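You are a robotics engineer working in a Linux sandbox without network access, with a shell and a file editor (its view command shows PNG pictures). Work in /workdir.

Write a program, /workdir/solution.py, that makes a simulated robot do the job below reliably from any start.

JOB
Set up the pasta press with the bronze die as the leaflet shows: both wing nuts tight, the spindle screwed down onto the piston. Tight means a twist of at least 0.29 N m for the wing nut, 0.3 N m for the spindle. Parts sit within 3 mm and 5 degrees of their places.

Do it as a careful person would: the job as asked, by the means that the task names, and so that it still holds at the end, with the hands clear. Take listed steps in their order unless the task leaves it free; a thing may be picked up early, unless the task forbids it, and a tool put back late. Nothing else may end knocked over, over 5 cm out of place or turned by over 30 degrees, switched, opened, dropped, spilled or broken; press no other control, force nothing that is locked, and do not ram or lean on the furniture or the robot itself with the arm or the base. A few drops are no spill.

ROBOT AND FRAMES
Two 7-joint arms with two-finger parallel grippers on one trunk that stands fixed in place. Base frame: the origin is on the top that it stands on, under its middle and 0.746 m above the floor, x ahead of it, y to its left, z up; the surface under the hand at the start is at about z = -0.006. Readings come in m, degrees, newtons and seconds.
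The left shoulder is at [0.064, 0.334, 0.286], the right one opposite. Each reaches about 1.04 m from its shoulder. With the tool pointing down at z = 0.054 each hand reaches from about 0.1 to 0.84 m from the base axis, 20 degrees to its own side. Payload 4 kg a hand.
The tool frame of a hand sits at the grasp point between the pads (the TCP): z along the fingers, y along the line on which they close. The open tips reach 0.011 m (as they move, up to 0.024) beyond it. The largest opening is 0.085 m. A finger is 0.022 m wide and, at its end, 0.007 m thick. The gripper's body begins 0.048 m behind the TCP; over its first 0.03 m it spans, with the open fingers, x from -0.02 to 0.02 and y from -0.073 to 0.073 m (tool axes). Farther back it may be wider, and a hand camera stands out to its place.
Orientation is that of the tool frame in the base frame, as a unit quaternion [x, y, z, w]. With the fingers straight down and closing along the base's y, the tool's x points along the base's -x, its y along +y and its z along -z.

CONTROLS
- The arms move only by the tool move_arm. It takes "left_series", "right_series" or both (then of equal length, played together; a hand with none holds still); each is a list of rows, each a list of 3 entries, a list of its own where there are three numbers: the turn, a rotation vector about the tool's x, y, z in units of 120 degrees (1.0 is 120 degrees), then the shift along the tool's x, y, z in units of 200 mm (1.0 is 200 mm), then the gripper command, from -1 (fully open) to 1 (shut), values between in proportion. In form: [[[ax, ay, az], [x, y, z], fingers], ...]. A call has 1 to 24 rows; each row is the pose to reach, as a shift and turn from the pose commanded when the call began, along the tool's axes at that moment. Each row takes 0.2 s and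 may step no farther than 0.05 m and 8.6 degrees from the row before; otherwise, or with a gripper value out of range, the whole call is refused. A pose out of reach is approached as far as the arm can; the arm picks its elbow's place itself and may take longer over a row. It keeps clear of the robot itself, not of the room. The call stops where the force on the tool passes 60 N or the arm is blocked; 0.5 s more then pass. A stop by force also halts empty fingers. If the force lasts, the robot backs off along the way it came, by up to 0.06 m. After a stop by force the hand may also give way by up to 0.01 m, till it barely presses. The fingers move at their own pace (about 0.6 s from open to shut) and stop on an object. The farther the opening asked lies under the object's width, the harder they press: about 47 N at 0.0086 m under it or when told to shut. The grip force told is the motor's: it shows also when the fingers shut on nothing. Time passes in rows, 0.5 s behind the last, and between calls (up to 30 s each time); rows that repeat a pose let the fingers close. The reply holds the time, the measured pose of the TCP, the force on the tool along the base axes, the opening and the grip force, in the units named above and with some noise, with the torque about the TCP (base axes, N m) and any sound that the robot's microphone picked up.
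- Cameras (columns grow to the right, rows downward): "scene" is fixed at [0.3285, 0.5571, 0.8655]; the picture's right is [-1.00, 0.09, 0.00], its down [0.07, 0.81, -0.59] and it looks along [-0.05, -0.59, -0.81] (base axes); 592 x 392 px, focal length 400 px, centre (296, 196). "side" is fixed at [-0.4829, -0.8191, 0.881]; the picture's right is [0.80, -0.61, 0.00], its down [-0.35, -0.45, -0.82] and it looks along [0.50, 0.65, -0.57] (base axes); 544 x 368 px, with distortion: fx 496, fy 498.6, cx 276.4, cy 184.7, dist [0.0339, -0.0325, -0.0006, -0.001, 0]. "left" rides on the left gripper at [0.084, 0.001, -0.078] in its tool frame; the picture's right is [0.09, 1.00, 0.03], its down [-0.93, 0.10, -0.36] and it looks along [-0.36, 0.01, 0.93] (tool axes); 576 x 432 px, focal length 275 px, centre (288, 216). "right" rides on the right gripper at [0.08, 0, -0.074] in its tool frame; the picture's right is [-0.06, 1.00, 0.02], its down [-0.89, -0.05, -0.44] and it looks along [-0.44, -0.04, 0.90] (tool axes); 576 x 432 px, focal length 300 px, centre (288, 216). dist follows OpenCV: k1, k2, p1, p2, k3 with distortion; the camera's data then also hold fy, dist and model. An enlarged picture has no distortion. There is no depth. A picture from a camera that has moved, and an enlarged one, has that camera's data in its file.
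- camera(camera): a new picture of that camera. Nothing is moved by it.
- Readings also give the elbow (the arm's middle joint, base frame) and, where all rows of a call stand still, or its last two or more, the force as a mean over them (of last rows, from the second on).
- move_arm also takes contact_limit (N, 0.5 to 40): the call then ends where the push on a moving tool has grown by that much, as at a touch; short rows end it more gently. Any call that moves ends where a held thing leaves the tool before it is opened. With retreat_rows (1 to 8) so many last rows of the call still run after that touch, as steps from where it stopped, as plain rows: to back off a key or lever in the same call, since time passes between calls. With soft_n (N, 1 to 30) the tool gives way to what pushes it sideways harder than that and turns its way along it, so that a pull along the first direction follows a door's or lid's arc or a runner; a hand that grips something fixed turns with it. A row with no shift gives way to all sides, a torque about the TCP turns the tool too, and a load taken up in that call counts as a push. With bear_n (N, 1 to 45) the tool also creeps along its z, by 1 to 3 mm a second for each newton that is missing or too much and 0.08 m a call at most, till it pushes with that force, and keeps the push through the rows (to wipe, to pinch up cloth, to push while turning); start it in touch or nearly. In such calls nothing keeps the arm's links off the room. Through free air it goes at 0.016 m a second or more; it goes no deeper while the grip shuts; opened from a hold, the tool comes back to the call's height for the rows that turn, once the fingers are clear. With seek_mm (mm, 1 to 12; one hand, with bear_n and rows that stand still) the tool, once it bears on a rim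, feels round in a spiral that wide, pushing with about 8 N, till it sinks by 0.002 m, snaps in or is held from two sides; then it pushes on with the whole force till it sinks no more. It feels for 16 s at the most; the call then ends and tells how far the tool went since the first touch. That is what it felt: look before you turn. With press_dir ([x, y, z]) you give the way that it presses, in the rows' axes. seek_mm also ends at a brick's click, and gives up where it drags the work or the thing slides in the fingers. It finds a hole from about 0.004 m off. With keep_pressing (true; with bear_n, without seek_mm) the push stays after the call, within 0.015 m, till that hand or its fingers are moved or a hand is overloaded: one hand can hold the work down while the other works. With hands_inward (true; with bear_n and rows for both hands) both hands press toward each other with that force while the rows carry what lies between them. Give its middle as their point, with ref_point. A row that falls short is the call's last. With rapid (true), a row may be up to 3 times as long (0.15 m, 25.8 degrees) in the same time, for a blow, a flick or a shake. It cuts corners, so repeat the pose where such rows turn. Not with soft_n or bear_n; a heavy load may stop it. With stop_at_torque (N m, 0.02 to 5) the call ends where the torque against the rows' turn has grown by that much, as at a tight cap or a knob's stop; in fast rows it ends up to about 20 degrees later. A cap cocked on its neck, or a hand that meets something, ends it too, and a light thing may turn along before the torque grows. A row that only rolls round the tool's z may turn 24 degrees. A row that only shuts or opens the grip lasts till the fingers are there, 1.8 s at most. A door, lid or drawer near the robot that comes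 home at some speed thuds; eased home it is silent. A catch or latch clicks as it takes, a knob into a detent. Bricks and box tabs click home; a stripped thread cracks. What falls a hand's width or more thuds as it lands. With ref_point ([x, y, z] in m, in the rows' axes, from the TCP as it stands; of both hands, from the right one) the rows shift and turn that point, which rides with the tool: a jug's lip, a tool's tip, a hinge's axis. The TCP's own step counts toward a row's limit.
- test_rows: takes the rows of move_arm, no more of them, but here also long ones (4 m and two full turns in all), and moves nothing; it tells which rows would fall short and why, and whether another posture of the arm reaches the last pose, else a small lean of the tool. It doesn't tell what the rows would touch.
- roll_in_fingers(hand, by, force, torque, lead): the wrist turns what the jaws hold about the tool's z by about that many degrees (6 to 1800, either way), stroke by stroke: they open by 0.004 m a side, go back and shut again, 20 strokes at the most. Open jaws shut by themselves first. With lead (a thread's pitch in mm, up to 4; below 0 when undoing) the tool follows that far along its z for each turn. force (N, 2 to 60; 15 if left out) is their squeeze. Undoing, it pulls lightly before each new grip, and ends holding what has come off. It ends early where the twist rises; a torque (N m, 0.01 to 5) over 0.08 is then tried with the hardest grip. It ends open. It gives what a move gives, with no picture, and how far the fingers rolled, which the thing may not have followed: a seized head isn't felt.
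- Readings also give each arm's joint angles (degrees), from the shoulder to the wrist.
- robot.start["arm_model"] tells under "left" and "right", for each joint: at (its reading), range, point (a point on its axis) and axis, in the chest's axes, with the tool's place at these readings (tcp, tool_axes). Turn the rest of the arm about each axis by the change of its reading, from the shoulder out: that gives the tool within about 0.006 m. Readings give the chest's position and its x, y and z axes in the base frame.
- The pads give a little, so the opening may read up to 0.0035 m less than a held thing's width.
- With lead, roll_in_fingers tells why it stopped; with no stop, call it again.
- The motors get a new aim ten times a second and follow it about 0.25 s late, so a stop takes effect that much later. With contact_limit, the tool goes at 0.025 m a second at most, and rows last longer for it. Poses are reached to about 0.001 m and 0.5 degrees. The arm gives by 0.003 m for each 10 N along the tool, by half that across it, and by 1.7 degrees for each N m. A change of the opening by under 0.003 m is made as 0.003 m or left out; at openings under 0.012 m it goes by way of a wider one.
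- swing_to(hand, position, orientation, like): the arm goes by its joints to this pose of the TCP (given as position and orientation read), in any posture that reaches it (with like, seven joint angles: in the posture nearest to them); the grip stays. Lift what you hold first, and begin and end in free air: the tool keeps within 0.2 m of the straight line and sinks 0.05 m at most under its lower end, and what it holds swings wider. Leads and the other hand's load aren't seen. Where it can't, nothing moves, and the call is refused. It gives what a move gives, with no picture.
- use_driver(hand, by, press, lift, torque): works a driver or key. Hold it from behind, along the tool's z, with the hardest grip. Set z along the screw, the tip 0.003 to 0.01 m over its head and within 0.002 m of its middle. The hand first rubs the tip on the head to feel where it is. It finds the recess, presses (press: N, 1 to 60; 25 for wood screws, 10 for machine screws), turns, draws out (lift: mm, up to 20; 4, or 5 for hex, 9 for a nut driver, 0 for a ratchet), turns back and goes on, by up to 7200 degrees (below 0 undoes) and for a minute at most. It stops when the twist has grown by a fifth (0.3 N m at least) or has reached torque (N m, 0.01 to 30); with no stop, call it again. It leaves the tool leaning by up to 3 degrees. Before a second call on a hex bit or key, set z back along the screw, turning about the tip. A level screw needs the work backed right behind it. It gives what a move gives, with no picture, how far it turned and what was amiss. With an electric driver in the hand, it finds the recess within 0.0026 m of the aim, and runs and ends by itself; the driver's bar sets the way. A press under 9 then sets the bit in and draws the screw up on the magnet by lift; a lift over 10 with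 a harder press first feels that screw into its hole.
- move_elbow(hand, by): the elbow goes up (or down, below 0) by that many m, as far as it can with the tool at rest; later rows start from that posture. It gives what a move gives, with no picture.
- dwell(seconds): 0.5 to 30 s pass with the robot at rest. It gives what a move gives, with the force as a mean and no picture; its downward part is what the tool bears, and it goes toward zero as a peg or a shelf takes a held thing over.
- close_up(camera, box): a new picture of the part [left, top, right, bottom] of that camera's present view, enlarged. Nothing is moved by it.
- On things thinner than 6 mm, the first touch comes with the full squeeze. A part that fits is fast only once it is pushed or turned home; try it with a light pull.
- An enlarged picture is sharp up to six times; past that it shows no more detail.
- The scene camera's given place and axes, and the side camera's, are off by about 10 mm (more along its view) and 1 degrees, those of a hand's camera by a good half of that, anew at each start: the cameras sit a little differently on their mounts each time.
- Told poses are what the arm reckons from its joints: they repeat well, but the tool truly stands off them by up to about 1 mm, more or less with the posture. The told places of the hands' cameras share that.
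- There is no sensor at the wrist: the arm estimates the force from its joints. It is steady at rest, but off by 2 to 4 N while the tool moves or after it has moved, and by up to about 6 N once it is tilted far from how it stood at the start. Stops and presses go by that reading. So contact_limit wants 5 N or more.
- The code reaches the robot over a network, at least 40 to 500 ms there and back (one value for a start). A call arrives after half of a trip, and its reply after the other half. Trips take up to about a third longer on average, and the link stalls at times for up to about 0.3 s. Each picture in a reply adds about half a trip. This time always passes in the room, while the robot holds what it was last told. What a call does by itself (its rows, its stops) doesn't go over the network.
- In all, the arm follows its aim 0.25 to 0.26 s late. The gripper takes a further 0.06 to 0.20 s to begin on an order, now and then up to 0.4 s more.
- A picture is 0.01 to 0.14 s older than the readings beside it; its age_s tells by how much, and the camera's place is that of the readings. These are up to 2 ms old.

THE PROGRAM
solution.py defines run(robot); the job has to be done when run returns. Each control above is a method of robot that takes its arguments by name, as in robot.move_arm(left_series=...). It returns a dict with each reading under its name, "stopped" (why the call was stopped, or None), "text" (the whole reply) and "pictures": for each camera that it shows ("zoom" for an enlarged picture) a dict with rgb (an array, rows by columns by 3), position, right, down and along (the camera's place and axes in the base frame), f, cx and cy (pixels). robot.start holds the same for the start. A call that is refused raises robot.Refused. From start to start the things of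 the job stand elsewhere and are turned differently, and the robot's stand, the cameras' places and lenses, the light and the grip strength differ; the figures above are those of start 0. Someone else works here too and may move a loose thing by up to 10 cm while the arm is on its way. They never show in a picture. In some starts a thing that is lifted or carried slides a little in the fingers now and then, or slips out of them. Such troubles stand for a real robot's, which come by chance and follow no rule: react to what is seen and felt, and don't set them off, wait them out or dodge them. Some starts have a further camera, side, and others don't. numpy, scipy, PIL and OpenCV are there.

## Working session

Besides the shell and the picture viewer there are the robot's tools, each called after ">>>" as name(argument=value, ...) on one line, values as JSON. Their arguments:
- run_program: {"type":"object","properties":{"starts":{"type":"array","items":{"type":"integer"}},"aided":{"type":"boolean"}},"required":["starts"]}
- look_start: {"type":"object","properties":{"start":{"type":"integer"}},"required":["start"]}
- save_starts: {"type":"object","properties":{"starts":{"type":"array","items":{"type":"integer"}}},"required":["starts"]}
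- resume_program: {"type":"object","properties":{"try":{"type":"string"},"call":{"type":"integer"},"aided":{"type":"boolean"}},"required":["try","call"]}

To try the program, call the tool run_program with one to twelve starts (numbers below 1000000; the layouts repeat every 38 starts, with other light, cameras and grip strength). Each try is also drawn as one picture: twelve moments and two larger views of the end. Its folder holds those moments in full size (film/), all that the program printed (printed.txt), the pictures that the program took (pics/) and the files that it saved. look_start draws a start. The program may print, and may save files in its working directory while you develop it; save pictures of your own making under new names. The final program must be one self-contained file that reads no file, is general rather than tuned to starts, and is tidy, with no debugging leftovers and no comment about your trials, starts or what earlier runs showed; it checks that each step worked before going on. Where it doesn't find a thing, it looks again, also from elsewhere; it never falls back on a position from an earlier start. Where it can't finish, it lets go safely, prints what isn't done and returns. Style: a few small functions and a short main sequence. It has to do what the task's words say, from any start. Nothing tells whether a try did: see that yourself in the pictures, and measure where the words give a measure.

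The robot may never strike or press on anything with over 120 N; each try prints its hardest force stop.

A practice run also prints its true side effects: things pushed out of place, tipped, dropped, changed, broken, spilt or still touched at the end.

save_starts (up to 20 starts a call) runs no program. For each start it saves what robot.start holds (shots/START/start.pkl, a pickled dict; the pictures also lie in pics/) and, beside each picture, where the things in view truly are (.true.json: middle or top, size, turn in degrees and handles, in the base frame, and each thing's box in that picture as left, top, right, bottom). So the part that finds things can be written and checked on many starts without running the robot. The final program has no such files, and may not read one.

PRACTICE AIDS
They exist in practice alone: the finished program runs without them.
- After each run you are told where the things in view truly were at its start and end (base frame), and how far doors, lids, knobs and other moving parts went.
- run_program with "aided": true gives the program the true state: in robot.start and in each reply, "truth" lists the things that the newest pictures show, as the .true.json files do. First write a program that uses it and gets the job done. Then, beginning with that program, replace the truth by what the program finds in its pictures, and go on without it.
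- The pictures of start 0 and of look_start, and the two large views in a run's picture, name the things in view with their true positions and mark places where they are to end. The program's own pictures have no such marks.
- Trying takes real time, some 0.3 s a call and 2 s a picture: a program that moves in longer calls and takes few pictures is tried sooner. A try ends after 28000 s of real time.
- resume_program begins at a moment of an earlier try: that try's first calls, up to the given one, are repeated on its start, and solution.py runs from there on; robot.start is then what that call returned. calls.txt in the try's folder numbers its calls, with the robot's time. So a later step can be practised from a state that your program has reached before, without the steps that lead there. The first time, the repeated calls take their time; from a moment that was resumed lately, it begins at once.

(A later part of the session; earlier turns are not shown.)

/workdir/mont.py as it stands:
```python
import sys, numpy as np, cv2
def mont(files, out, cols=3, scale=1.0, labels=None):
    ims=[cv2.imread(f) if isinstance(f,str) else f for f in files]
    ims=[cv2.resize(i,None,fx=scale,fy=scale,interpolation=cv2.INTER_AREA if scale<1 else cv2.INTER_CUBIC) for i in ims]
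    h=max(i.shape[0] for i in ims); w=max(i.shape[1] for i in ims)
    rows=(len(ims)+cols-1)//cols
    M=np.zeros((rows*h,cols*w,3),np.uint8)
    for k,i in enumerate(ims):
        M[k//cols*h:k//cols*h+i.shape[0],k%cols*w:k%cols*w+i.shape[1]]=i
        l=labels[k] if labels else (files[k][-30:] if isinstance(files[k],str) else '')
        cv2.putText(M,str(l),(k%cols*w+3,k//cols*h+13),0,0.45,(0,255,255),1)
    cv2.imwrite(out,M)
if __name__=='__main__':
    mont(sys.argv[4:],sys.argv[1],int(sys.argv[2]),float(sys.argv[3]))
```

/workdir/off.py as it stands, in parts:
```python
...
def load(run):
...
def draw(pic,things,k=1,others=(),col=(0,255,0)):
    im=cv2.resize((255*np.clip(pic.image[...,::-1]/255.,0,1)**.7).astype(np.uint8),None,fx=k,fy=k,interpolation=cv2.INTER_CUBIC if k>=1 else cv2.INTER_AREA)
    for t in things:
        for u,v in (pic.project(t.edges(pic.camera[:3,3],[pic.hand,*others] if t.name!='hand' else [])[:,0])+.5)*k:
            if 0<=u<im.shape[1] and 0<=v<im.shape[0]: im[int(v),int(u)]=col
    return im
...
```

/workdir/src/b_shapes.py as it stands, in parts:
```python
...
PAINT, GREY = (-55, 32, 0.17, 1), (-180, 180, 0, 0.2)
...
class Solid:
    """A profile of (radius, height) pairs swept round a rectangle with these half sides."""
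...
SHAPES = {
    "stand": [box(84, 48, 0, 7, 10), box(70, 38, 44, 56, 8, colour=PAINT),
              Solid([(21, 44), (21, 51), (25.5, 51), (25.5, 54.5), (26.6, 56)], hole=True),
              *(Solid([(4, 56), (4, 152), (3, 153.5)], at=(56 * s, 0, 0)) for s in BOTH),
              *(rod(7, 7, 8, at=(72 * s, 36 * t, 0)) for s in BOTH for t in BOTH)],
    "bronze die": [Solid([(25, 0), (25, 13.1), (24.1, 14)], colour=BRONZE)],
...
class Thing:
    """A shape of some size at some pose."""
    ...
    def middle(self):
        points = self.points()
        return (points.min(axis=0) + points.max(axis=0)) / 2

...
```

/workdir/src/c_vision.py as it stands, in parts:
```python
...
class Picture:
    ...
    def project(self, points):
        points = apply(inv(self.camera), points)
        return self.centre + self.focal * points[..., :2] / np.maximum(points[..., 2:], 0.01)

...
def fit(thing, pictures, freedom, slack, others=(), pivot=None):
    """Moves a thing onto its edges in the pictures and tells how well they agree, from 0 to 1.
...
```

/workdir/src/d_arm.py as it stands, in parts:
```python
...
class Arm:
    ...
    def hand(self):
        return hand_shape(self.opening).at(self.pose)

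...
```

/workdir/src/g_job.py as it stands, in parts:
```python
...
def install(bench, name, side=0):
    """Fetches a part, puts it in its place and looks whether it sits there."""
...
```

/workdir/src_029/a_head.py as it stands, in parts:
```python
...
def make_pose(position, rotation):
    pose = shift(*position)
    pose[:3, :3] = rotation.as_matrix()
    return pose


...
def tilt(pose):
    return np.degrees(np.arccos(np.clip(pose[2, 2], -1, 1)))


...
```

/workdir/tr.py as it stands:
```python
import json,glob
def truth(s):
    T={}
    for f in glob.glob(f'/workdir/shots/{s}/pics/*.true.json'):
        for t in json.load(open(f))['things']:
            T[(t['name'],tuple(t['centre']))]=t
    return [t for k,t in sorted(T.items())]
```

View /workdir/v/a.png

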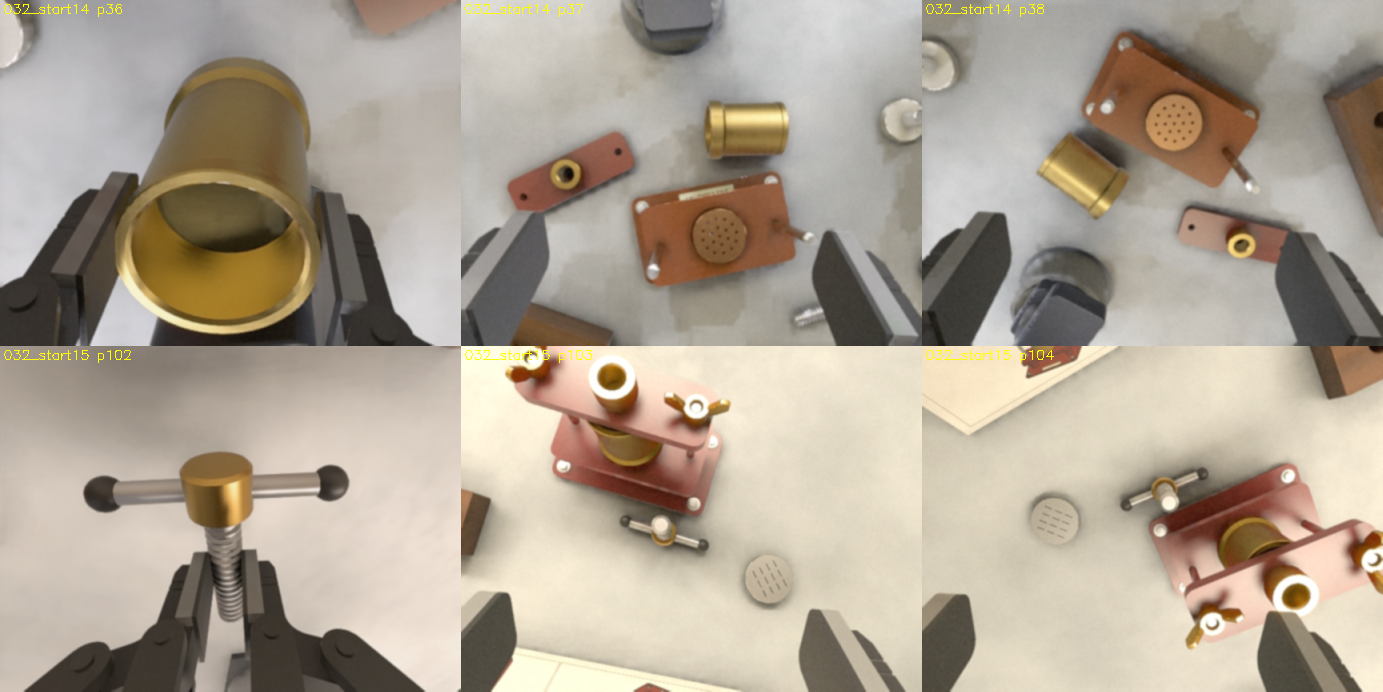

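```bash
cd /workdir
cat res.sh src/x_exp.py src/x_res.py state.py; for d in runs/029* runs/031* runs/032*; do python3 - $d <<'P'
import sys,re
L=open(sys.argv[1]+'/printed.txt').read()
m=re.search(r'> install[^\n]*piston(.*?)(> install[^\n]*yoke|$)',L,re.S)
if m and '> seat' in m[1]:
    a,b=m[1].split('> seat')[:2]
    g=[float(x) for x in re.search(r'\[(\S+) (\S+) (\S+)',b).groups()]
    k=re.search(r"c\d+ t\d+ (.) \{'contact_limit': 8\} \[(\S+) (\S+) (\S+) yaw (\S+) tilt (\S+)\]",b)
    p=re.findall(r"\{'contact_limit': 8\} \[.*? tilt (\S+)\]",a)[-1]
    if k: print(sys.argv[1][5:],k[1],f"pick {180-float(p):.1f} seat tilt {180-float(k[6]):.1f} dx {float(k[2])-g[0]:.1f} dy {float(k[3])-g[1]:.1f} left {float(k[4])-g[2]-44.5:.0f} s",re.search(r's=(\S+)',b)[1])
P
done
```

```text
#!/bin/bash
# res.sh RUN CALL FROM [TO]: build for resume_program at step FROM
cd /workdir; python3 state.py $1 $2 && echo "FROM,TO=$3,${4:-99}" >> src/x_state.py && python3 build.py x_state x_res dev
def run(robot):
    bench=restore(robot); arm=bench.arms[0]; part=bench.built[6]
    HOLDS['wing nut']=[(7,3,17,(0,180))]
    grasp = min(grasps([arm], part, [0]), key=lambda g: (-g.width, (arm.roll(part.pose @ g.pose) + MOST_ROLL) % 360))
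    arm.grip = grasp.width + 0.008
    bench.travel(arm, shift(z=0.025) @ part.pose @ grasp.pose)
    seize(part, grasp)
    for k in range(20):
        if arm.twist(3,1.6,stop_at_torque=5): break
    withdraw(arm)
    part.pose=part.pose@turn('z',-10)
    gauge(bench,arm,part)
def run(robot):
    bench=restore(robot); steps=STEPS[FROM:TO]
    while steps and attempt(robot, bench, *steps[0][1:]): steps.pop(0)
    attempt(robot, bench, stand_clear)
    print([s[0] for s in steps])
"""python3 state.py RUN CALL -> src/x_state.py (use bench=restore(robot) with resume_program)"""
import sys,pickle,base64
D=pickle.load(open(f'/workdir/runs/{sys.argv[1]}/log.pkl','rb')); c=int(sys.argv[2]); st=D['start']
for p in st['pictures'].values(): p['rgb']=p['rgb'][::40,::40]
open('/workdir/src/x_state.py','w').write(f"CALL={c}\nSTATE={base64.b64encode(pickle.dumps((D['snap'][c],st)))!r}\n")
029_start0 l pick 0.2 seat tilt 0.9 dx -0.1 dy 0.4 left -0 s 0.954
029_start1 l pick 0.1 seat tilt 1.1 dx -0.5 dy -0.1 left 22 s 1.025
029_start10 l pick 0.3 seat tilt 0.1 dx 121.7 dy 72.9 left -106 s 0.980
029_start12 r pick 0.1 seat tilt 0.6 dx 0.4 dy 0.4 left -1 s 0.931
029_start4 r pick 0.1 seat tilt 0.8 dx -0.2 dy -0.8 left 21 s 1.008
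029_start5 l pick 0.4 seat tilt 1.1 dx -0.2 dy 0.2 left 14 s 0.985
029_start6 l pick 0.0 seat tilt 0.7 dx 0.1 dy 0.2 left 18 s 1.020
029_start7 l pick 0.3 seat tilt 1.1 dx -0.1 dy 0.6 left -1 s 0.946
029_start8 r pick 0.3 seat tilt 1.6 dx -0.5 dy -0.9 left 22 s 1.026
029_start9 r pick 0.2 seat tilt 1.0 dx -0.3 dy -0.3 left -0 s 0.931
031_start11 l pick 0.1 seat tilt 1.1 dx 0.0 dy -0.6 left 20 s 0.996
031_start12 r pick 0.2 seat tilt 0.7 dx -0.2 dy 0.1 left 16 s 0.936
031_start13 l pick 0.2 seat tilt 0.8 dx 0.0 dy 0.2 left 19 s 0.955
031_start3 l pick 0.2 seat tilt 1.1 dx 0.8 dy -0.9 left -0 s 0.939
031_start5 l pick 0.2 seat tilt 1.2 dx 0.6 dy -0.4 left 1 s 0.981
031_start9 r pick 0.2 seat tilt 1.0 dx 1.1 dy -1.1 left 4 s 0.931
032_start12 r pick 0.3 seat tilt 1.3 dx -0.4 dy -1.2 left 20 s 0.934
032_start13 l pick 0.0 seat tilt 1.0 dx -0.5 dy 0.3 left 17 s 0.953
032_start15 l pick 0.3 seat tilt 0.8 dx 0.2 dy -0.2 left 0 s 0.971
032_start16 r pick 0.2 seat tilt 0.8 dx -1.1 dy 0.8 left 20 s 0.946
032_start17 l pick 0.2 seat tilt 0.7 dx -0.1 dy 0.4 left 1 s 1.010
032_start18 r pick 0.0 seat tilt 1.1 dx -0.7 dy -0.7 left -0 s 0.955
032_start19 l pick 0.3 seat tilt 1.3 dx -1.0 dy 0.5 left 15 s 0.953
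```

```bash
cd /workdir && export OMP_NUM_THREADS=1; cat > t_in.py <<'P'
from off import *
R={}
for f in sorted(glob.glob('runs/03[12]*/log.pkl')):
    D=pickle.load(open(f,'rb')); seen={}
    for k,x in enumerate(D['fits']):
        if x['pivot'] is not None and abs(x['freedom'][1]-.001)<1e-9:
            d=D['pics'][x['pics'][0]]; r=d['reply']; s=d['side']; p=make_pose(r[s+'_position'],Rotation.from_quat(r[s+'_orientation']))
            L=inv(p)@x['out'][1]
            if tilt(L)<160: continue
            key=(x['out'][0],x['pics'][0])
            if key not in seen or x['q']>seen[key][0]+.02: seen[key]=(x['q'],np.degrees(L[0,2]),np.degrees(L[1,2]))
    for n in {k[0] for k in seen}:
        v=[seen[k] for k in sorted(seen) if k[0]==n]
        R.setdefault(n,[]).append(v[min(2,len(v)-1)][1:])
for n,v in R.items(): print(n,'\n x',np.array(v)[:,0].round(1),'\n y',np.array(v)[:,1].round(1))
P
python3 t_in.py; python3 - <<'P'
from off import *
arms,P=load('032_start13'); ims=[]
for k in (47,61):
    f=load.fits[k]; im=draw(P[f['pics'][0]],[Thing(*f['out'])],2.4); c=P[f['pics'][0]].project(Thing(*f['out']).middle())*2.4
    x,y=int(c[0])-350,max(int(c[1])-350,0); ims.append(im[y:y+640,x:x+700])
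cv2.imwrite('v/a.png',np.hstack(ims))
P
```

```text
piston 
 x [1.  0.7 0.9 0.9 1.2 1.1 1.2 1.  0.8 0.7 1.1 1.2 1.1] 
 y [ 0.3 -0.1  0.2 -0.3  0.1  0.1 -0.2  0.1  0.2 -0.   0.4 -0.1 -0.5]
spindle 
 x [ 0.2  0.1  0.3  0.4  0.2 -0.   0.2  0.4  0.4] 
 y [-1.  -0.1 -0.6 -0.1  1.   0.6 -0.7 -1.   0.7]
wing nut 
 x [ 0.5  0.1  0.1  0.4  0.3  0.3  0.1 -0.   0.6  0.9  0.1] 
 y [ 0.  -0.  -0.1 -0.5 -0.1 -0.1 -0.2 -0.6  0.1 -0.2  0.2]
bronze die 
 x [0.2 0.2 0.5 5.1 0.4 0.9 0.7 0.5 0.7 0.4 0.3 0.5 0.3 0.6] 
 y [-0.  -0.2  0.2  0.1  0.1 -0.2  0.   0.1 -0.1 -0.2 -0.   0.3  0.3  0.1]
barrel 
 x [ -0.3  -0.   -0.4   0.2  -0.6  -0.2   0.1  -0.1   0.1  -0.   -0.2  -0.6  -0.4 -14.9] 
 y [ 0.   0.1  0.1  0.  -0.2 -0.2 -0.  -0.2 -0.2 -0.2  0.1  0.2  0.  -0.1]
yoke 
 x [-0.1 -0.2 -0.2  0.1  0.2 -0.2 -0.2 -0.1  0.1 -0.3  0.3] 
 y [ 0.   0.5  0.3 -0.7 -0.1  0.5 -0.4 -0.5  0.1  0.1 -0.6]
```

View /workdir/v/a.png

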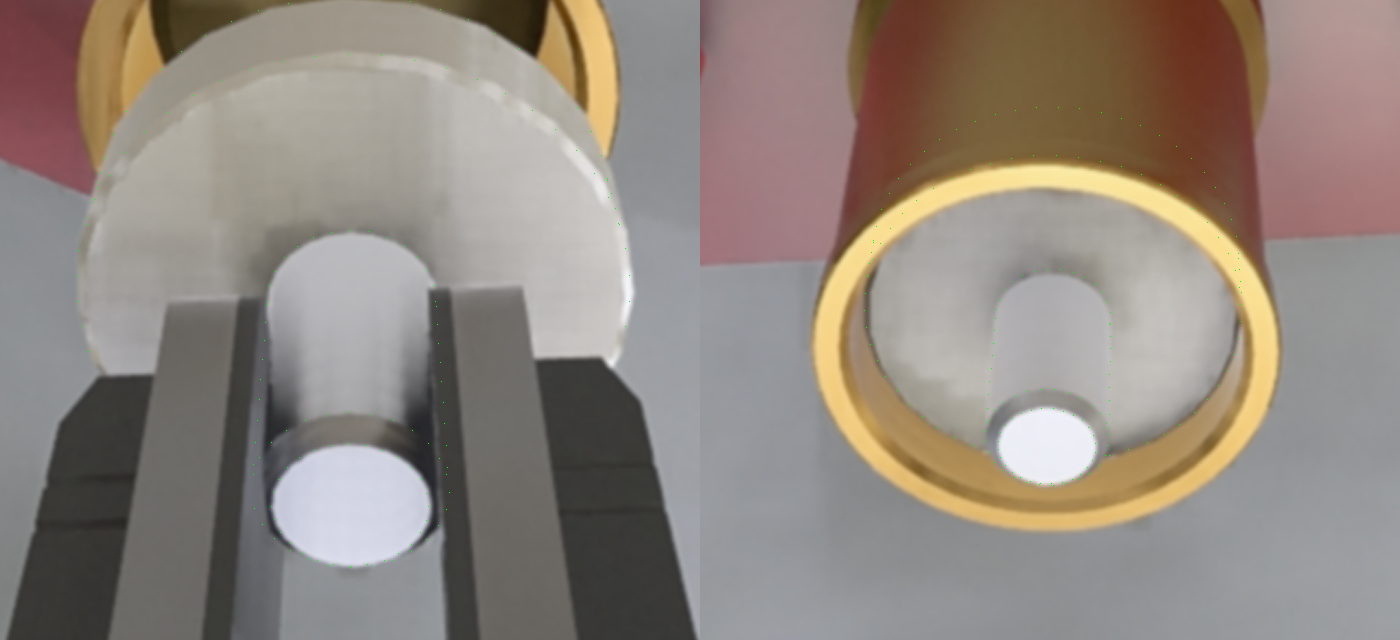

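```bash
cd /workdir && export OMP_NUM_THREADS=1; cat > t_pi.py <<'P'
from off import *
def pi(r,c,b,h=11,top=36): return [Solid([(r-b,0),(r,b+.01),(r,h-c),(r-c,h)][(b==0):],colour=GREY),Solid([(7,h),(7,top-1.5),(5.5,top)])]
def di(r,c,b,h=14): return [Solid([(r-b,0),(r,b+.01),(r,h-c),(r-c,h)][(b==0):])]
VAR={'piston':{'old':SHAPES['piston'],**{str(a):pi(*a) for a in [(23,1,0,12),(23,1,1,12),(23,.8,.8,12),(23.3,1,1,12),(23.3,1,1.5,12),(23,1,1,11),(23.3,.8,.8,11.5)]}},
 'bronze die':{'old':SHAPES['bronze die'],**{str(a):di(*a) for a in [(25,1,1),(25,.8,.8),(25,1,.5),(25,1.2,1.2)]}}}
R={}
for run in ('032_start12','032_start13','032_start16','032_start17','032_start19','031_start5'):
    arms,P=load(run)
    for name,vs in VAR.items():
        f=[x for x in load.fits if x['out'][0]==name and x['pivot'] is not None and abs(x['freedom'][1]-.001)<1e-9][0]; p=P[f['pics'][0]]
        for n,v in vs.items():
            t=Thing(*f['thing'],solids=v)
            for _ in range(2): q=fit(t,[p],f['freedom'],.004,[],f['pivot'])
            L=inv(p.hand.pose)@t.pose; L0=inv(p.hand.pose)@f['thing'][1]
            R.setdefault((name,n),[]).append((q,np.degrees(L[0,2]-L0[0,2])))
for k,v in R.items(): v=np.array(v); print(k,v[:,0].mean().round(3),v[:,1].round(1))
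P
python3 t_pi.py
```

```text
('piston', 'old') 0.767 [1.1 0.9 0.7 0.8 0.9 1.4]
('piston', '(23, 1, 0, 12)') 0.739 [0.9 0.6 0.5 0.7 0.6 0.9]
('piston', '(23, 1, 1, 12)') 0.737 [ 0.3  0.1 -0.   0.3  0.3  0.4]
('piston', '(23, 0.8, 0.8, 12)') 0.744 [0.3 0.1 0.  0.3 0.3 0.3]
('piston', '(23.3, 1, 1, 12)') 0.743 [ 0.2 -0.  -0.   0.2  0.2 -0. ]
('piston', '(23.3, 1, 1.5, 12)') 0.744 [-0.1 -0.3 -0.3 -0.  -0.  -0.3]
('piston', '(23, 1, 1, 11)') 0.733 [0.7 0.4 0.5 0.5 0.7 0.9]
('piston', '(23.3, 0.8, 0.8, 11.5)') 0.749 [0.5 0.1 0.1 0.3 0.4 0.3]
('bronze die', 'old') 0.92 [0.8 0.4 0.4 0.5 0.9 0.6]
('bronze die', '(25, 1, 1)') 0.915 [ 0.5 -0.   0.1  0.2  0.6  0.3]
('bronze die', '(25, 0.8, 0.8)') 0.919 [ 0.4 -0.   0.1  0.1  0.5  0.2]
('bronze die', '(25, 1, 0.5)') 0.917 [0.7 0.2 0.3 0.4 0.8 0.5]
('bronze die', '(25, 1.2, 1.2)') 0.912 [0.8 0.  0.3 0.4 0.9 0.7]
```

```bash
cd /workdir && wc -l src/*.py && cat build.py
```

```text
   85 src/a_head.py
  180 src/b_shapes.py
  224 src/c_vision.py
  189 src/d_arm.py
   86 src/dev.py
  207 src/e_bench.py
  210 src/f_handling.py
  184 src/g_job.py
   12 src/x_exp.py
   12 src/x_jump.py
    5 src/x_res.py
    3 src/x_state.py
 1397 total
import sys,glob
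parts=sorted(glob.glob('/workdir/src/[a-w]_*.py'))+[f'/workdir/src/{n}.py' for n in sys.argv[1:]]
open('/workdir/solution.py','w').write(''.join(open(p).read() for p in parts).rstrip()+'\n')
```

```bash
cd /workdir && cat src/a_head.py src/b_shapes.py
```

```text
"""Sets up the pasta press: die, barrel, piston, yoke, two wing nuts, spindle.

Things are found by matching the edges of simple shape models in the pictures of the hand
cameras, which are first calibrated on the press's stand. Poses are 4 x 4 matrices in the
base frame. Lengths are in metres and angles in degrees; shapes are given in millimetres.
"""
import contextlib
import functools
import itertools
from dataclasses import dataclass, field, replace

import cv2
import numpy as np
from numpy.linalg import inv, norm
from scipy.spatial import ConvexHull
from scipy.spatial.transform import Rotation

MM = 0.001
BOTH = (1, -1)


class Trouble(Exception):
    """A step did not work."""


# ---------------------------------------------------------------- poses

def shift(x=0.0, y=0.0, z=0.0):
    pose = np.eye(4)
    pose[:3, 3] = x, y, z
    return pose


def turn(axes, *angles):
    """Turns about the named axes, each carried along by the turns before it."""
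    pose = np.eye(4)
    for axis, angle in zip(axes, np.radians(angles)):
        i, j = {"x": (1, 2), "y": (2, 0), "z": (0, 1)}[axis]
        cos, sin = np.cos(angle), np.sin(angle)
        pose[:, [i, j]] = pose[:, [i, j]] @ [[cos, -sin], [sin, cos]]
    return pose


def make_pose(position, rotation):
    pose = shift(*position)
    pose[:3, :3] = rotation.as_matrix()
    return pose


def from_vector(vector):
    return make_pose(vector[:3], Rotation.from_rotvec(vector[3:], degrees=True))


def to_vector(pose):
    return np.r_[pose[:3, 3], Rotation.from_matrix(pose[:3, :3]).as_rotvec(degrees=True)]


def apply(pose, points):
    return np.asarray(points) @ pose[:3, :3].T + pose[:3, 3]


def apart(a, b):
    return norm(a[:3, 3] - b[:3, 3])


def tilt(pose):
    return np.degrees(np.arccos(np.clip(pose[2, 2], -1, 1)))


def pointing_down(point, yaw, pitch=0.0):
    return shift(*point) @ turn("zy", yaw, 180 + pitch)


def stride(start, end, step=0.035, angle=8.0):
    """How many rows the way from start to end takes."""
    way = to_vector(inv(start) @ end)
    return max(norm(way[:3]) / step, norm(way[3:]) / angle)


def line(start, end, step=0.04, angle=8.4):
    """Evenly spaced poses after start, up to end."""
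    way, count = to_vector(inv(start) @ end), int(stride(start, end, step, angle)) + 1
    return [start @ from_vector(way * k / count) for k in range(1, count + 1)]


# ---------------------------------------------------------------- shapes

# A colour is a range of hues and a range of saturations.
BRASS, BRONZE, WOOD = (27, 65, 0.25, 1), (15, 62, 0.25, 1), (5, 35, 0.2, 1)
PAINT, GREY = (-55, 32, 0.17, 1), (-180, 180, 0, 0.2)


@dataclass(eq=False)
class Solid:
    """A profile of (radius, height) pairs swept round a rectangle with these half sides."""
    profile: list
    core: tuple = (0, 0)
    at: tuple = (0, 0, 0)
    lean: float = 0
    colour: tuple = None
    hole: bool = False

    def __post_init__(self):
        self.radii, self.levels = np.transpose(self.profile).astype(float)
        self.frame = shift(*self.at) @ turn("y", self.lean)

    def distance(self, points):
        points = apply(inv(self.frame), points)
        x, y = abs(points[..., 0]) - self.core[0], abs(points[..., 1]) - self.core[1]
        z = points[..., 2]
        side = np.hypot(np.maximum(x, 0), np.maximum(y, 0)) + np.minimum(np.maximum(x, y), 0)
        side -= np.interp(z, self.levels, self.radii)
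        ends = np.maximum(self.levels[0] - z, z - self.levels[-1])
        return np.where(ends < 0.1, side, np.inf) if self.hole else np.maximum(side, ends)

    def ring(self, radius, level):
        """Short strokes (pairs of points) round the solid at one level."""
        angles = (np.arange(129) + 0.5) * np.pi / 64
        circle = np.c_[np.cos(angles), np.sin(angles)]
        outline = radius * circle + self.core * np.sign(circle)
        arc = np.r_[0, np.cumsum(norm(np.diff(outline, axis=0), axis=1))]
        stops = np.linspace(0, arc[-1], 4 * int(1.2 * arc[-1] ** 0.5), endpoint=False)[:, None] + [0, 0.1]
        return np.dstack([*(np.interp(stops, arc, side) for side in outline.T), np.full(stops.shape, level)])

    def rims(self):
        return apply(self.frame, np.vstack([self.ring(*corner) for corner in self.profile]))

    def edges(self, eye):
        """The rims, and the flanks that a round solid shows to the eye."""
        x, y, _ = apply(inv(self.frame), eye)
        strokes = [self.rims]
        for (radius, low), (_, high) in itertools.pairwise(self.profile):
            if self.hole or any(self.core) or high - low < 4 or np.hypot(x, y) <= radius:
                continue
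            for angle in np.arctan2(y, x) + np.arccos(radius / np.hypot(x, y)) * np.array([1, -1]):
                heights = np.arange(low + 1.5, high - 1, 2.5)[:, None, None] + [[0], [0.1]]
                foot = radius * np.array([np.cos(angle), np.sin(angle), 0])
                strokes.append(apply(self.frame, foot + heights * [0, 0, 1]))
        return np.vstack(strokes)


class Ball(Solid):
    def distance(self, points):
        return norm(points - self.at, axis=-1) - self.radii[0]

    def edges(self, eye):
        facing = Rotation.align_vectors([eye - self.at], [[0, 0, 1]])[0]
        return apply(make_pose(self.at, facing), self.ring(*self.profile[0]))


class Plate(Solid):
    """A convex outline of (x, z) corners, as thick as the core is wide."""

    def sides(self):
        return ConvexHull(self.profile).equations.T

    def distance(self, points):
        return np.maximum((points[..., ::2] @ self.sides[:2] + self.sides[2]).max(axis=-1), abs(points[..., 1]) - self.core[1])

    def rims(self):
        corners = np.arange(len(self.profile))
        stops = np.arange(0.1, len(corners), 0.2)[:, None] + [0, 0.01]
        x, z = (np.interp(stops, corners, side, period=len(corners)) for side in (self.radii, self.levels))
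        return np.vstack([np.dstack([x, np.full(x.shape, s * self.core[1]), z]) for s in BOTH])


def box(half_x, half_y, low, high, corner=0.5, **options):
    return Solid([(corner, low), (corner, high)], (half_x - corner, half_y - corner), **options)


def rod(radius, *levels, **options):
    return Solid([(radius, level) for level in levels], **options)


WING = [(7, 2), (14, 6), (20.4, 13.5), (20.4, 21.3), (15.2, 22.5), (7, 11.5)]
SHAPES = {
    "stand": [box(84, 48, 0, 7, 10), box(70, 38, 44, 56, 8, colour=PAINT),
              Solid([(21, 44), (21, 51), (25.5, 51), (25.5, 54.5), (26.6, 56)], hole=True),
              *(Solid([(4, 56), (4, 152), (3, 153.5)], at=(56 * s, 0, 0)) for s in BOTH),
              *(rod(7, 7, 8, at=(72 * s, 36 * t, 0)) for s in BOTH for t in BOTH)],
    "bronze die": [Solid([(25, 0), (25, 13.1), (24.1, 14)], colour=BRONZE)],
    "steel die": [Solid([(25, 0), (25, 13.1), (24.1, 14)], colour=GREY)],
    "barrel": [Solid([(30, 0), (30, 12), (27, 15), (27, 70), (28, 71), (28, 76)], colour=BRASS),
               Solid([(23.4, 51), (23.4, 74.7), (24.7, 76)], hole=True)],
    "piston": [rod(23, 0, 11, colour=GREY), Solid([(7, 11), (7, 34.5), (5.5, 36)])],
    "yoke": [box(68, 22, 0, 12, 9, colour=PAINT), Solid([(15, 12), (15, 29), (14, 30)], colour=BRASS),
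             rod(8, 0, 30, hole=True), *(rod(4.3, 0, 12, at=(56 * s, 0, 0), hole=True) for s in BOTH)],
    "wing nut": [Solid([(8.5, 0), (8.5, 11.2), (7.8, 12)], colour=BRONZE), rod(4.3, 0, 12, hole=True),
                 *(Plate(np.array(WING) * (s, 1), (0, 1.7), colour=BRONZE) for s in BOTH)],
    "spindle": [Solid([(5.5, 0), (7.5, 2), (7.5, 70)], colour=GREY),
                Solid([(11.7, 70), (13, 71.3), (13, 88.7), (11.7, 90)], colour=BRASS),
                rod(4.5, -37, 37, at=(0, 0, 80), lean=90),
                *(Ball([(7, 0)], at=(42 * s, 0, 80)) for s in BOTH)],
    "block": [box(95, 32, 0, 34, 3, colour=WOOD)],
    "table": [box(900, 900, -50, 0), box(50, 900, 0, 900, at=(490, 0, 0)), box(900, 50, 0, 900, at=(0, 710, 0)),
              box(100, 250, 0, 210, at=(380, -560, 0))],
    "trunk": [rod(54, 0, 35, 70), box(74, 27, 70, 107, 5),
              *(rod(50, *range(0, 700, 50), at=(60, 330 * s, 0)) for s in BOTH)],
    "leaflet": [box(141, 200, -2, 0, at=(66, 0, 125), lean=-62),
                box(33, 56, -10, 0, at=(21, -95, 40), lean=-62, colour=PAINT)],
}


@dataclass(eq=False)
class Thing:
    """A shape of some size at some pose."""
    name: str
    pose: np.ndarray = field(default_factory=shift)
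    size: float = 1.0
    solids: list = None

    def __post_init__(self):
        self.solids = self.solids or SHAPES[self.name]

    @property
    def frame(self):
        """Takes the shape's millimetres to the base frame."""
        return self.pose @ np.diag([self.size * MM] * 3 + [1])

    @property
    def is_round(self):
        return not any(any(solid.core + solid.at) for solid in self.solids)

    def spot(self, x=0, y=0, z=0):
        return self.pose @ shift(*np.array([x, y, z]) * self.size * MM)

    def at(self, pose):
        return replace(self, pose=pose)

    def points(self):
        return apply(self.frame, np.vstack([solid.rims[:, 0] for solid in self.solids]))

    def middle(self):
        points = self.points()
        return (points.min(axis=0) + points.max(axis=0)) / 2

    def distance(self, points):
        points = apply(inv(self.frame), points)
        body = np.min([solid.distance(points) for solid in self.solids if not solid.hole], axis=0)
        holes = [-solid.distance(points) for solid in self.solids if solid.hole]
        return np.max([body, *holes], axis=0) * self.size * MM

    def edges(self, eye, others=()):
        """The strokes along the edges that the eye can see past the thing itself and the others."""
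        strokes = apply(self.frame, np.vstack([s.edges(apply(inv(self.frame), eye)) for s in self.solids]))
        lengths = np.geomspace(5e-4, min(0.15, 0.6 * norm(eye - strokes.mean(axis=(0, 1)))), 50)
        for thing in (self, *others):
            sight = eye - strokes[:, :1]
            rays = strokes[:, :1] + sight / norm(sight, axis=2, keepdims=True) * lengths[:, None]
            strokes = strokes[(thing.distance(rays) > -0.1 * MM).all(axis=1)]
        return strokes


def gap(thing, others):
    """The least distance between a thing and any of the others."""
    points, least = thing.points(), 1.0
    for other in others:
        distance = other.distance(points).min()
        least = min(least, distance, thing.distance(other.points()).min() if distance < 0.04 else 1.0)
    return least
```

```bash
cd /workdir && cat src/c_vision.py
```

```text
# ---------------------------------------------------------------- vision

FRAME = np.array([576, 432])

# How well a thing's edges must agree with the pictures for it to count as seen, and as surely seen.
SEEN, SURE = 0.55, 0.72
SMALL_SPINS, ALL_SPINS = (0, 9, -9), range(0, 180, 12)


def edge_field(image):
    """The edges of an image as complex numbers: twice their angle, with a strength of 0 to 1."""
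    slope = (cv2.Sobel(image, -1, 1, 0) + 1j * cv2.Sobel(image, -1, 0, 1)) / 8
    edges = -(slope ** 2).mean(axis=2)
    return edges * (1 / (abs(edges) + (0.012 * (image.mean(axis=2) + 40)) ** 2))


def sample(image, pixels, outside=0.0):
    return cv2.remap(image, pixels.astype(np.float32), None, cv2.INTER_LINEAR, borderValue=[outside] * 3)


def has_colour(image, colour):
    hue, saturation, _ = cv2.split(cv2.cvtColor(image, cv2.COLOR_RGB2HSV))
    hue = (hue + 180) % 360 - 180
    return (colour[0] <= hue) & (hue <= colour[1]) & (colour[2] <= saturation) & (saturation <= colour[3])


def directions(strokes):
    """The directions of strokes in their first two coordinates, as complex numbers."""
    along = (strokes[:, 1, :2] - strokes[:, 0, :2]) @ [1, 1j]
    return along / (abs(along) + 1e-12)


def told_pose(data):
    return make_pose(data["position"], Rotation.from_matrix(np.c_[data["right"], data["down"], data["along"]]))


class Picture:
    """A picture from a hand's camera."""

    def __init__(self, data, arm):
        self.arm, self.hand, self.told = arm, arm.hand, arm.offset @ told_pose(data)
        self.focal, self.centre = data["f"], np.array([data["cx"], data["cy"]]) - 0.5
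        self.image = cv2.GaussianBlur(data["rgb"].astype(np.float32) + 1, (0, 0), 0.9)

    @property
    def camera(self):
        return self.told @ self.arm.camera_error

    def project(self, points):
        points = apply(inv(self.camera), points)
        return self.centre + self.focal * points[..., :2] / np.maximum(points[..., 2:], 0.01)

    def scenery(self):
        """The image without its colour cast, and with the fingers blanked out."""
        image = self.image / np.median(self.image / self.image.mean(axis=2, keepdims=True), axis=(0, 1))
        for solid in self.hand.solids[-8:]:
            corners = self.project(apply(self.hand.frame, solid.rims[:, 0]))
            cv2.fillConvexPoly(image, cv2.convexHull(corners.astype(np.int32)), [np.nan] * 3)
        return image


class Map:
    """The pictures laid onto level planes, in which things are sought by their shape from above."""

    def __init__(self, pictures, middle, reach, cell):
        self.pictures, self.cell, self.floor = pictures, cell, middle[2]
        sides = [centre + np.arange(-half, half, cell) for centre, half in zip(middle, reach)]
        self.grid = np.dstack(np.meshgrid(*sides, self.floor))
        self.layer = functools.cache(self.layer)

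    def layer(self, level, colour):
        """The mean edges, or the mean share of a colour, so many double cells over the floor."""
        total, count = 0, 0
        for picture in self.pictures:
            image = sample(picture.scenery, picture.project(self.grid + [0, 0, 2 * level * self.cell]), np.nan)
            edges = edge_field(image)
            seen = np.isfinite(edges)
            total = total + np.where(seen, has_colour(np.nan_to_num(image), colour) if colour else edges, 0)
            count = count + seen
        return (total / np.maximum(count, 1)).astype(np.float32 if colour else np.complex64)

    def gather(self, cells, points, colour=None):
        """For each point of a shape, what the layers hold there when the shape is put at each of the cells."""
        for x, y, z in np.rint(points / self.cell / [1, 1, 2]).astype(int):
            yield self.layer(z, colour).take(cells + y * self.grid.shape[1] + x, mode="clip")

    def free_cells(self, others):
        """The cells on the grey table top, ahead of the robot, that none of the others covers."""
        free = ((cv2.blur(self.layer(0, GREY), [round(0.25 / self.cell)] * 2) > 0.4) & (self.grid[..., 0] > 0)).astype(np.uint8)
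        for other in others:
            corners = (other.points() - self.grid[0, 0])[:, :2] / self.cell
            cv2.fillConvexPoly(free, cv2.convexHull(corners.astype(np.int32)), 0)
        return np.flatnonzero(free)

    def find(self, thing, poses, others=()):
        """Tries the poses at all cells clear of the others; gives the best score and the thing as found."""
        grid = self.grid.reshape(-1, 3)
        free = self.free_cells(others)
        best = 0.0, thing
        for face, yaws in poses:
            shape = thing.at(face)
            strokes = shape.edges(np.array([0, 0, 3.0]))
            strokes = strokes[::len(strokes) // 150 + 1]
            patches = colour_patches(shape)
            for yaw in yaws:
                spin = turn("z", yaw)
                cells, shares = free, np.ones(len(free))
                for colour, points in patches.items():
                    shares = shares * (sum(self.gather(cells, apply(spin, points), colour)) / len(points)) ** (1 / len(patches))
                    cells, shares = cells[shares > 0.4], shares[shares > 0.4]
                turned = apply(spin, strokes)
                wanted = directions(turned).conj().astype(np.complex64) ** 2
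                scores = shares ** 0.5 * sum(map(np.multiply, self.gather(cells, turned[:, 0]), wanted)).real / len(turned)
                if scores.max(initial=0) > best[0]:
                    best = scores.max(), thing.at(shift(*grid[cells[scores.argmax()]]) @ spin @ face)
        return best


def colour_patches(thing):
    """For each colour of a thing, a dozen points that show it from above."""
    low, high = thing.points().min(axis=0), thing.points().max(axis=0)
    places = np.random.default_rng(0).uniform(low, high, (500, 1, 3)) * [1, 1, 0]
    columns = places + np.linspace(high[2], low[2], 60)[:, None] * [0, 0, 1]
    inside = thing.distance(columns) < -MM
    tops = columns[np.arange(len(columns)), inside.argmax(axis=1)][inside.any(axis=1)]
    patches = {}
    for colour in (BRASS, BRONZE, PAINT, WOOD, GREY):
        within = [s.distance(apply(inv(thing.frame), tops)) < 0 for s in thing.solids if s.colour == colour]
        if np.any(within):
            patches[colour] = tops[np.any(within, axis=0)][:12]
    return patches


class Outline:
    """The edges of a thing that one picture should show."""

    def __init__(self, thing, picture, others):
        strokes = thing.edges(picture.camera[:3, 3], [picture.hand, *others])
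        strokes = strokes[(abs(picture.project(strokes[:, 0]) - FRAME / 2) < FRAME / 2 - 4).all(axis=1)]
        self.thing, self.picture, self.strokes = thing, picture, apply(inv(thing.frame), strokes)
        self.zoom = picture.focal / apart(thing.pose, picture.camera)
        self.along = directions(picture.project(strokes))
        self.across = np.c_[self.along.imag, -self.along.real]

    def pixels(self):
        return self.picture.project(apply(self.thing.frame, self.strokes[:, 0]))

    def support(self, slides, blur=0.7):
        """How well the picture's edges run along each stroke (columns) for each slide of it (rows)."""
        edges = edge_field(self.picture.image)
        edges = cv2.GaussianBlur(np.dstack([edges.real, edges.imag]), (0, 0), blur)
        return (sample(edges, self.pixels() + slides * self.zoom) @ [1, 1j] * self.along.conj() ** 2).real

    def agreement(self):
        return self.support(np.linspace(-0.6, 0.6, 7)[:, None, None] * MM * self.across).max(axis=0).mean()

    def rough_misses(self, slack):
        """The misses across the edges, and their weights, from the best slide of the whole outline."""
        slides = np.array(list(itertools.product(np.linspace(-slack, slack, 31), repeat=2)))
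        best = slides[self.support(slides[:, None], max(0.7, slack * self.zoom / 25)).sum(axis=1).argmax()]
        return self.across @ best * self.zoom, np.ones(len(self.across))

    def fine_misses(self, spread):
        """The misses across the edges, and their weights, from the sharp changes near each stroke."""
        spread = max(spread * self.zoom, 0.7)
        steps = np.arange(-int(6 * spread) - 4, int(6 * spread) + 5) / 2
        cuts = sample(self.picture.image, self.pixels()[:, None] + self.across[:, None] * steps[:, None])
        change = norm(cuts[:, 2:] - cuts[:, :-2], axis=2) / (cuts.mean(axis=(1, 2))[:, None] + 40)
        before, peak, after = change[:, :-2], change[:, 1:-1], change[:, 2:]
        places = steps[2:-2] + 0.25 * np.clip((after - before) / np.maximum(2 * peak - before - after, 1e-6), -1, 1)
        weights = ((peak >= before) & (peak > after)) * peak ** 3 / (peak ** 2 + 0.036 ** 2)
        weights = weights * np.exp(-0.5 * (places / spread) ** 2)
        total = weights.sum(axis=1) + 1e-9
        return (weights * places).sum(axis=1) / total, total / (total + 0.03)


def fit(thing, pictures, freedom, slack, others=(), pivot=None):
    """Moves a thing onto its edges in the pictures and tells how well they agree, from 0 to 1.

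    freedom: how far it may shift (3) and turn (3) in the pivot's axes, how much its size may change,
    and how far the camera may shift (3) and turn (3) on its mount. slack: how far off it may be.
    """
    freedom = np.r_[freedom, np.zeros(13 - len(freedom))]
    free, arm = np.flatnonzero(freedom), pictures[0].arm
    pose, size, camera_error = thing.pose, thing.size, arm.camera_error
    pivot = shift(*pose[:3, 3]) if pivot is None else pivot

    def adopt(values):
        change = np.zeros(13)
        change[free] = values * freedom[free]
        thing.pose, thing.size = pivot @ from_vector(change[:6]) @ inv(pivot) @ pose, size + change[6]
        arm.camera_error = camera_error @ from_vector(change[7:])
        return np.concatenate([(o.pixels() * o.across).sum(axis=1) for o in outlines])

    values, unit = np.zeros(len(free)), np.eye(len(free))
    for spreads in ([0], [1.5, 1.5, 1, 1, 0.7, 0.7], [0.5] * 4 + [0.3] * 6):
        outlines = [o for o in (Outline(thing, p, others) for p in pictures) if len(o.strokes) > 20]
        if not outlines:
            return 0.0
        for spread in np.array(spreads) * MM:
            misses, weights = np.hstack([o.fine_misses(spread) if spread else o.rough_misses(slack) for o in outlines])
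            noise = np.concatenate([np.full(len(o.strokes), 2 * np.hypot(o.zoom * (spread or MM), 0.7)) for o in outlines])
            weights = np.sqrt(weights) / noise
            here = adopt(values)
            slopes = np.transpose([(adopt(values + 1e-3 * axis) - here) / 1e-3 * weights for axis in unit])
            values += np.linalg.lstsq(np.r_[slopes, unit], np.r_[misses * weights, -values], rcond=None)[0]
            adopt(values)
    return float(np.mean([o.agreement() for o in outlines]))


def recognise(thing, pictures, freedom, slack, others=(), pivot=None, spins=SMALL_SPINS):
    """Tells whether a thing is about where it should be, if perhaps spun; if so, notes its exact pose."""
    pivot = shift(*thing.middle()) if pivot is None else pivot
    if thing.is_round:
        spins, freedom = [0], freedom[:5]
    start, best = thing.pose, SEEN
    for spin, nod in itertools.product(spins, (0, 5, -5) if freedom[4] > 1 else [0]):
        guess = thing.at(pivot @ turn("y", nod) @ inv(pivot) @ start @ turn("z", spin))
        if (agreement := fit(guess, pictures, freedom, slack, others, pivot)) > best + 0.02:
            thing.pose, best = guess.pose, agreement
    return best > SEEN
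```

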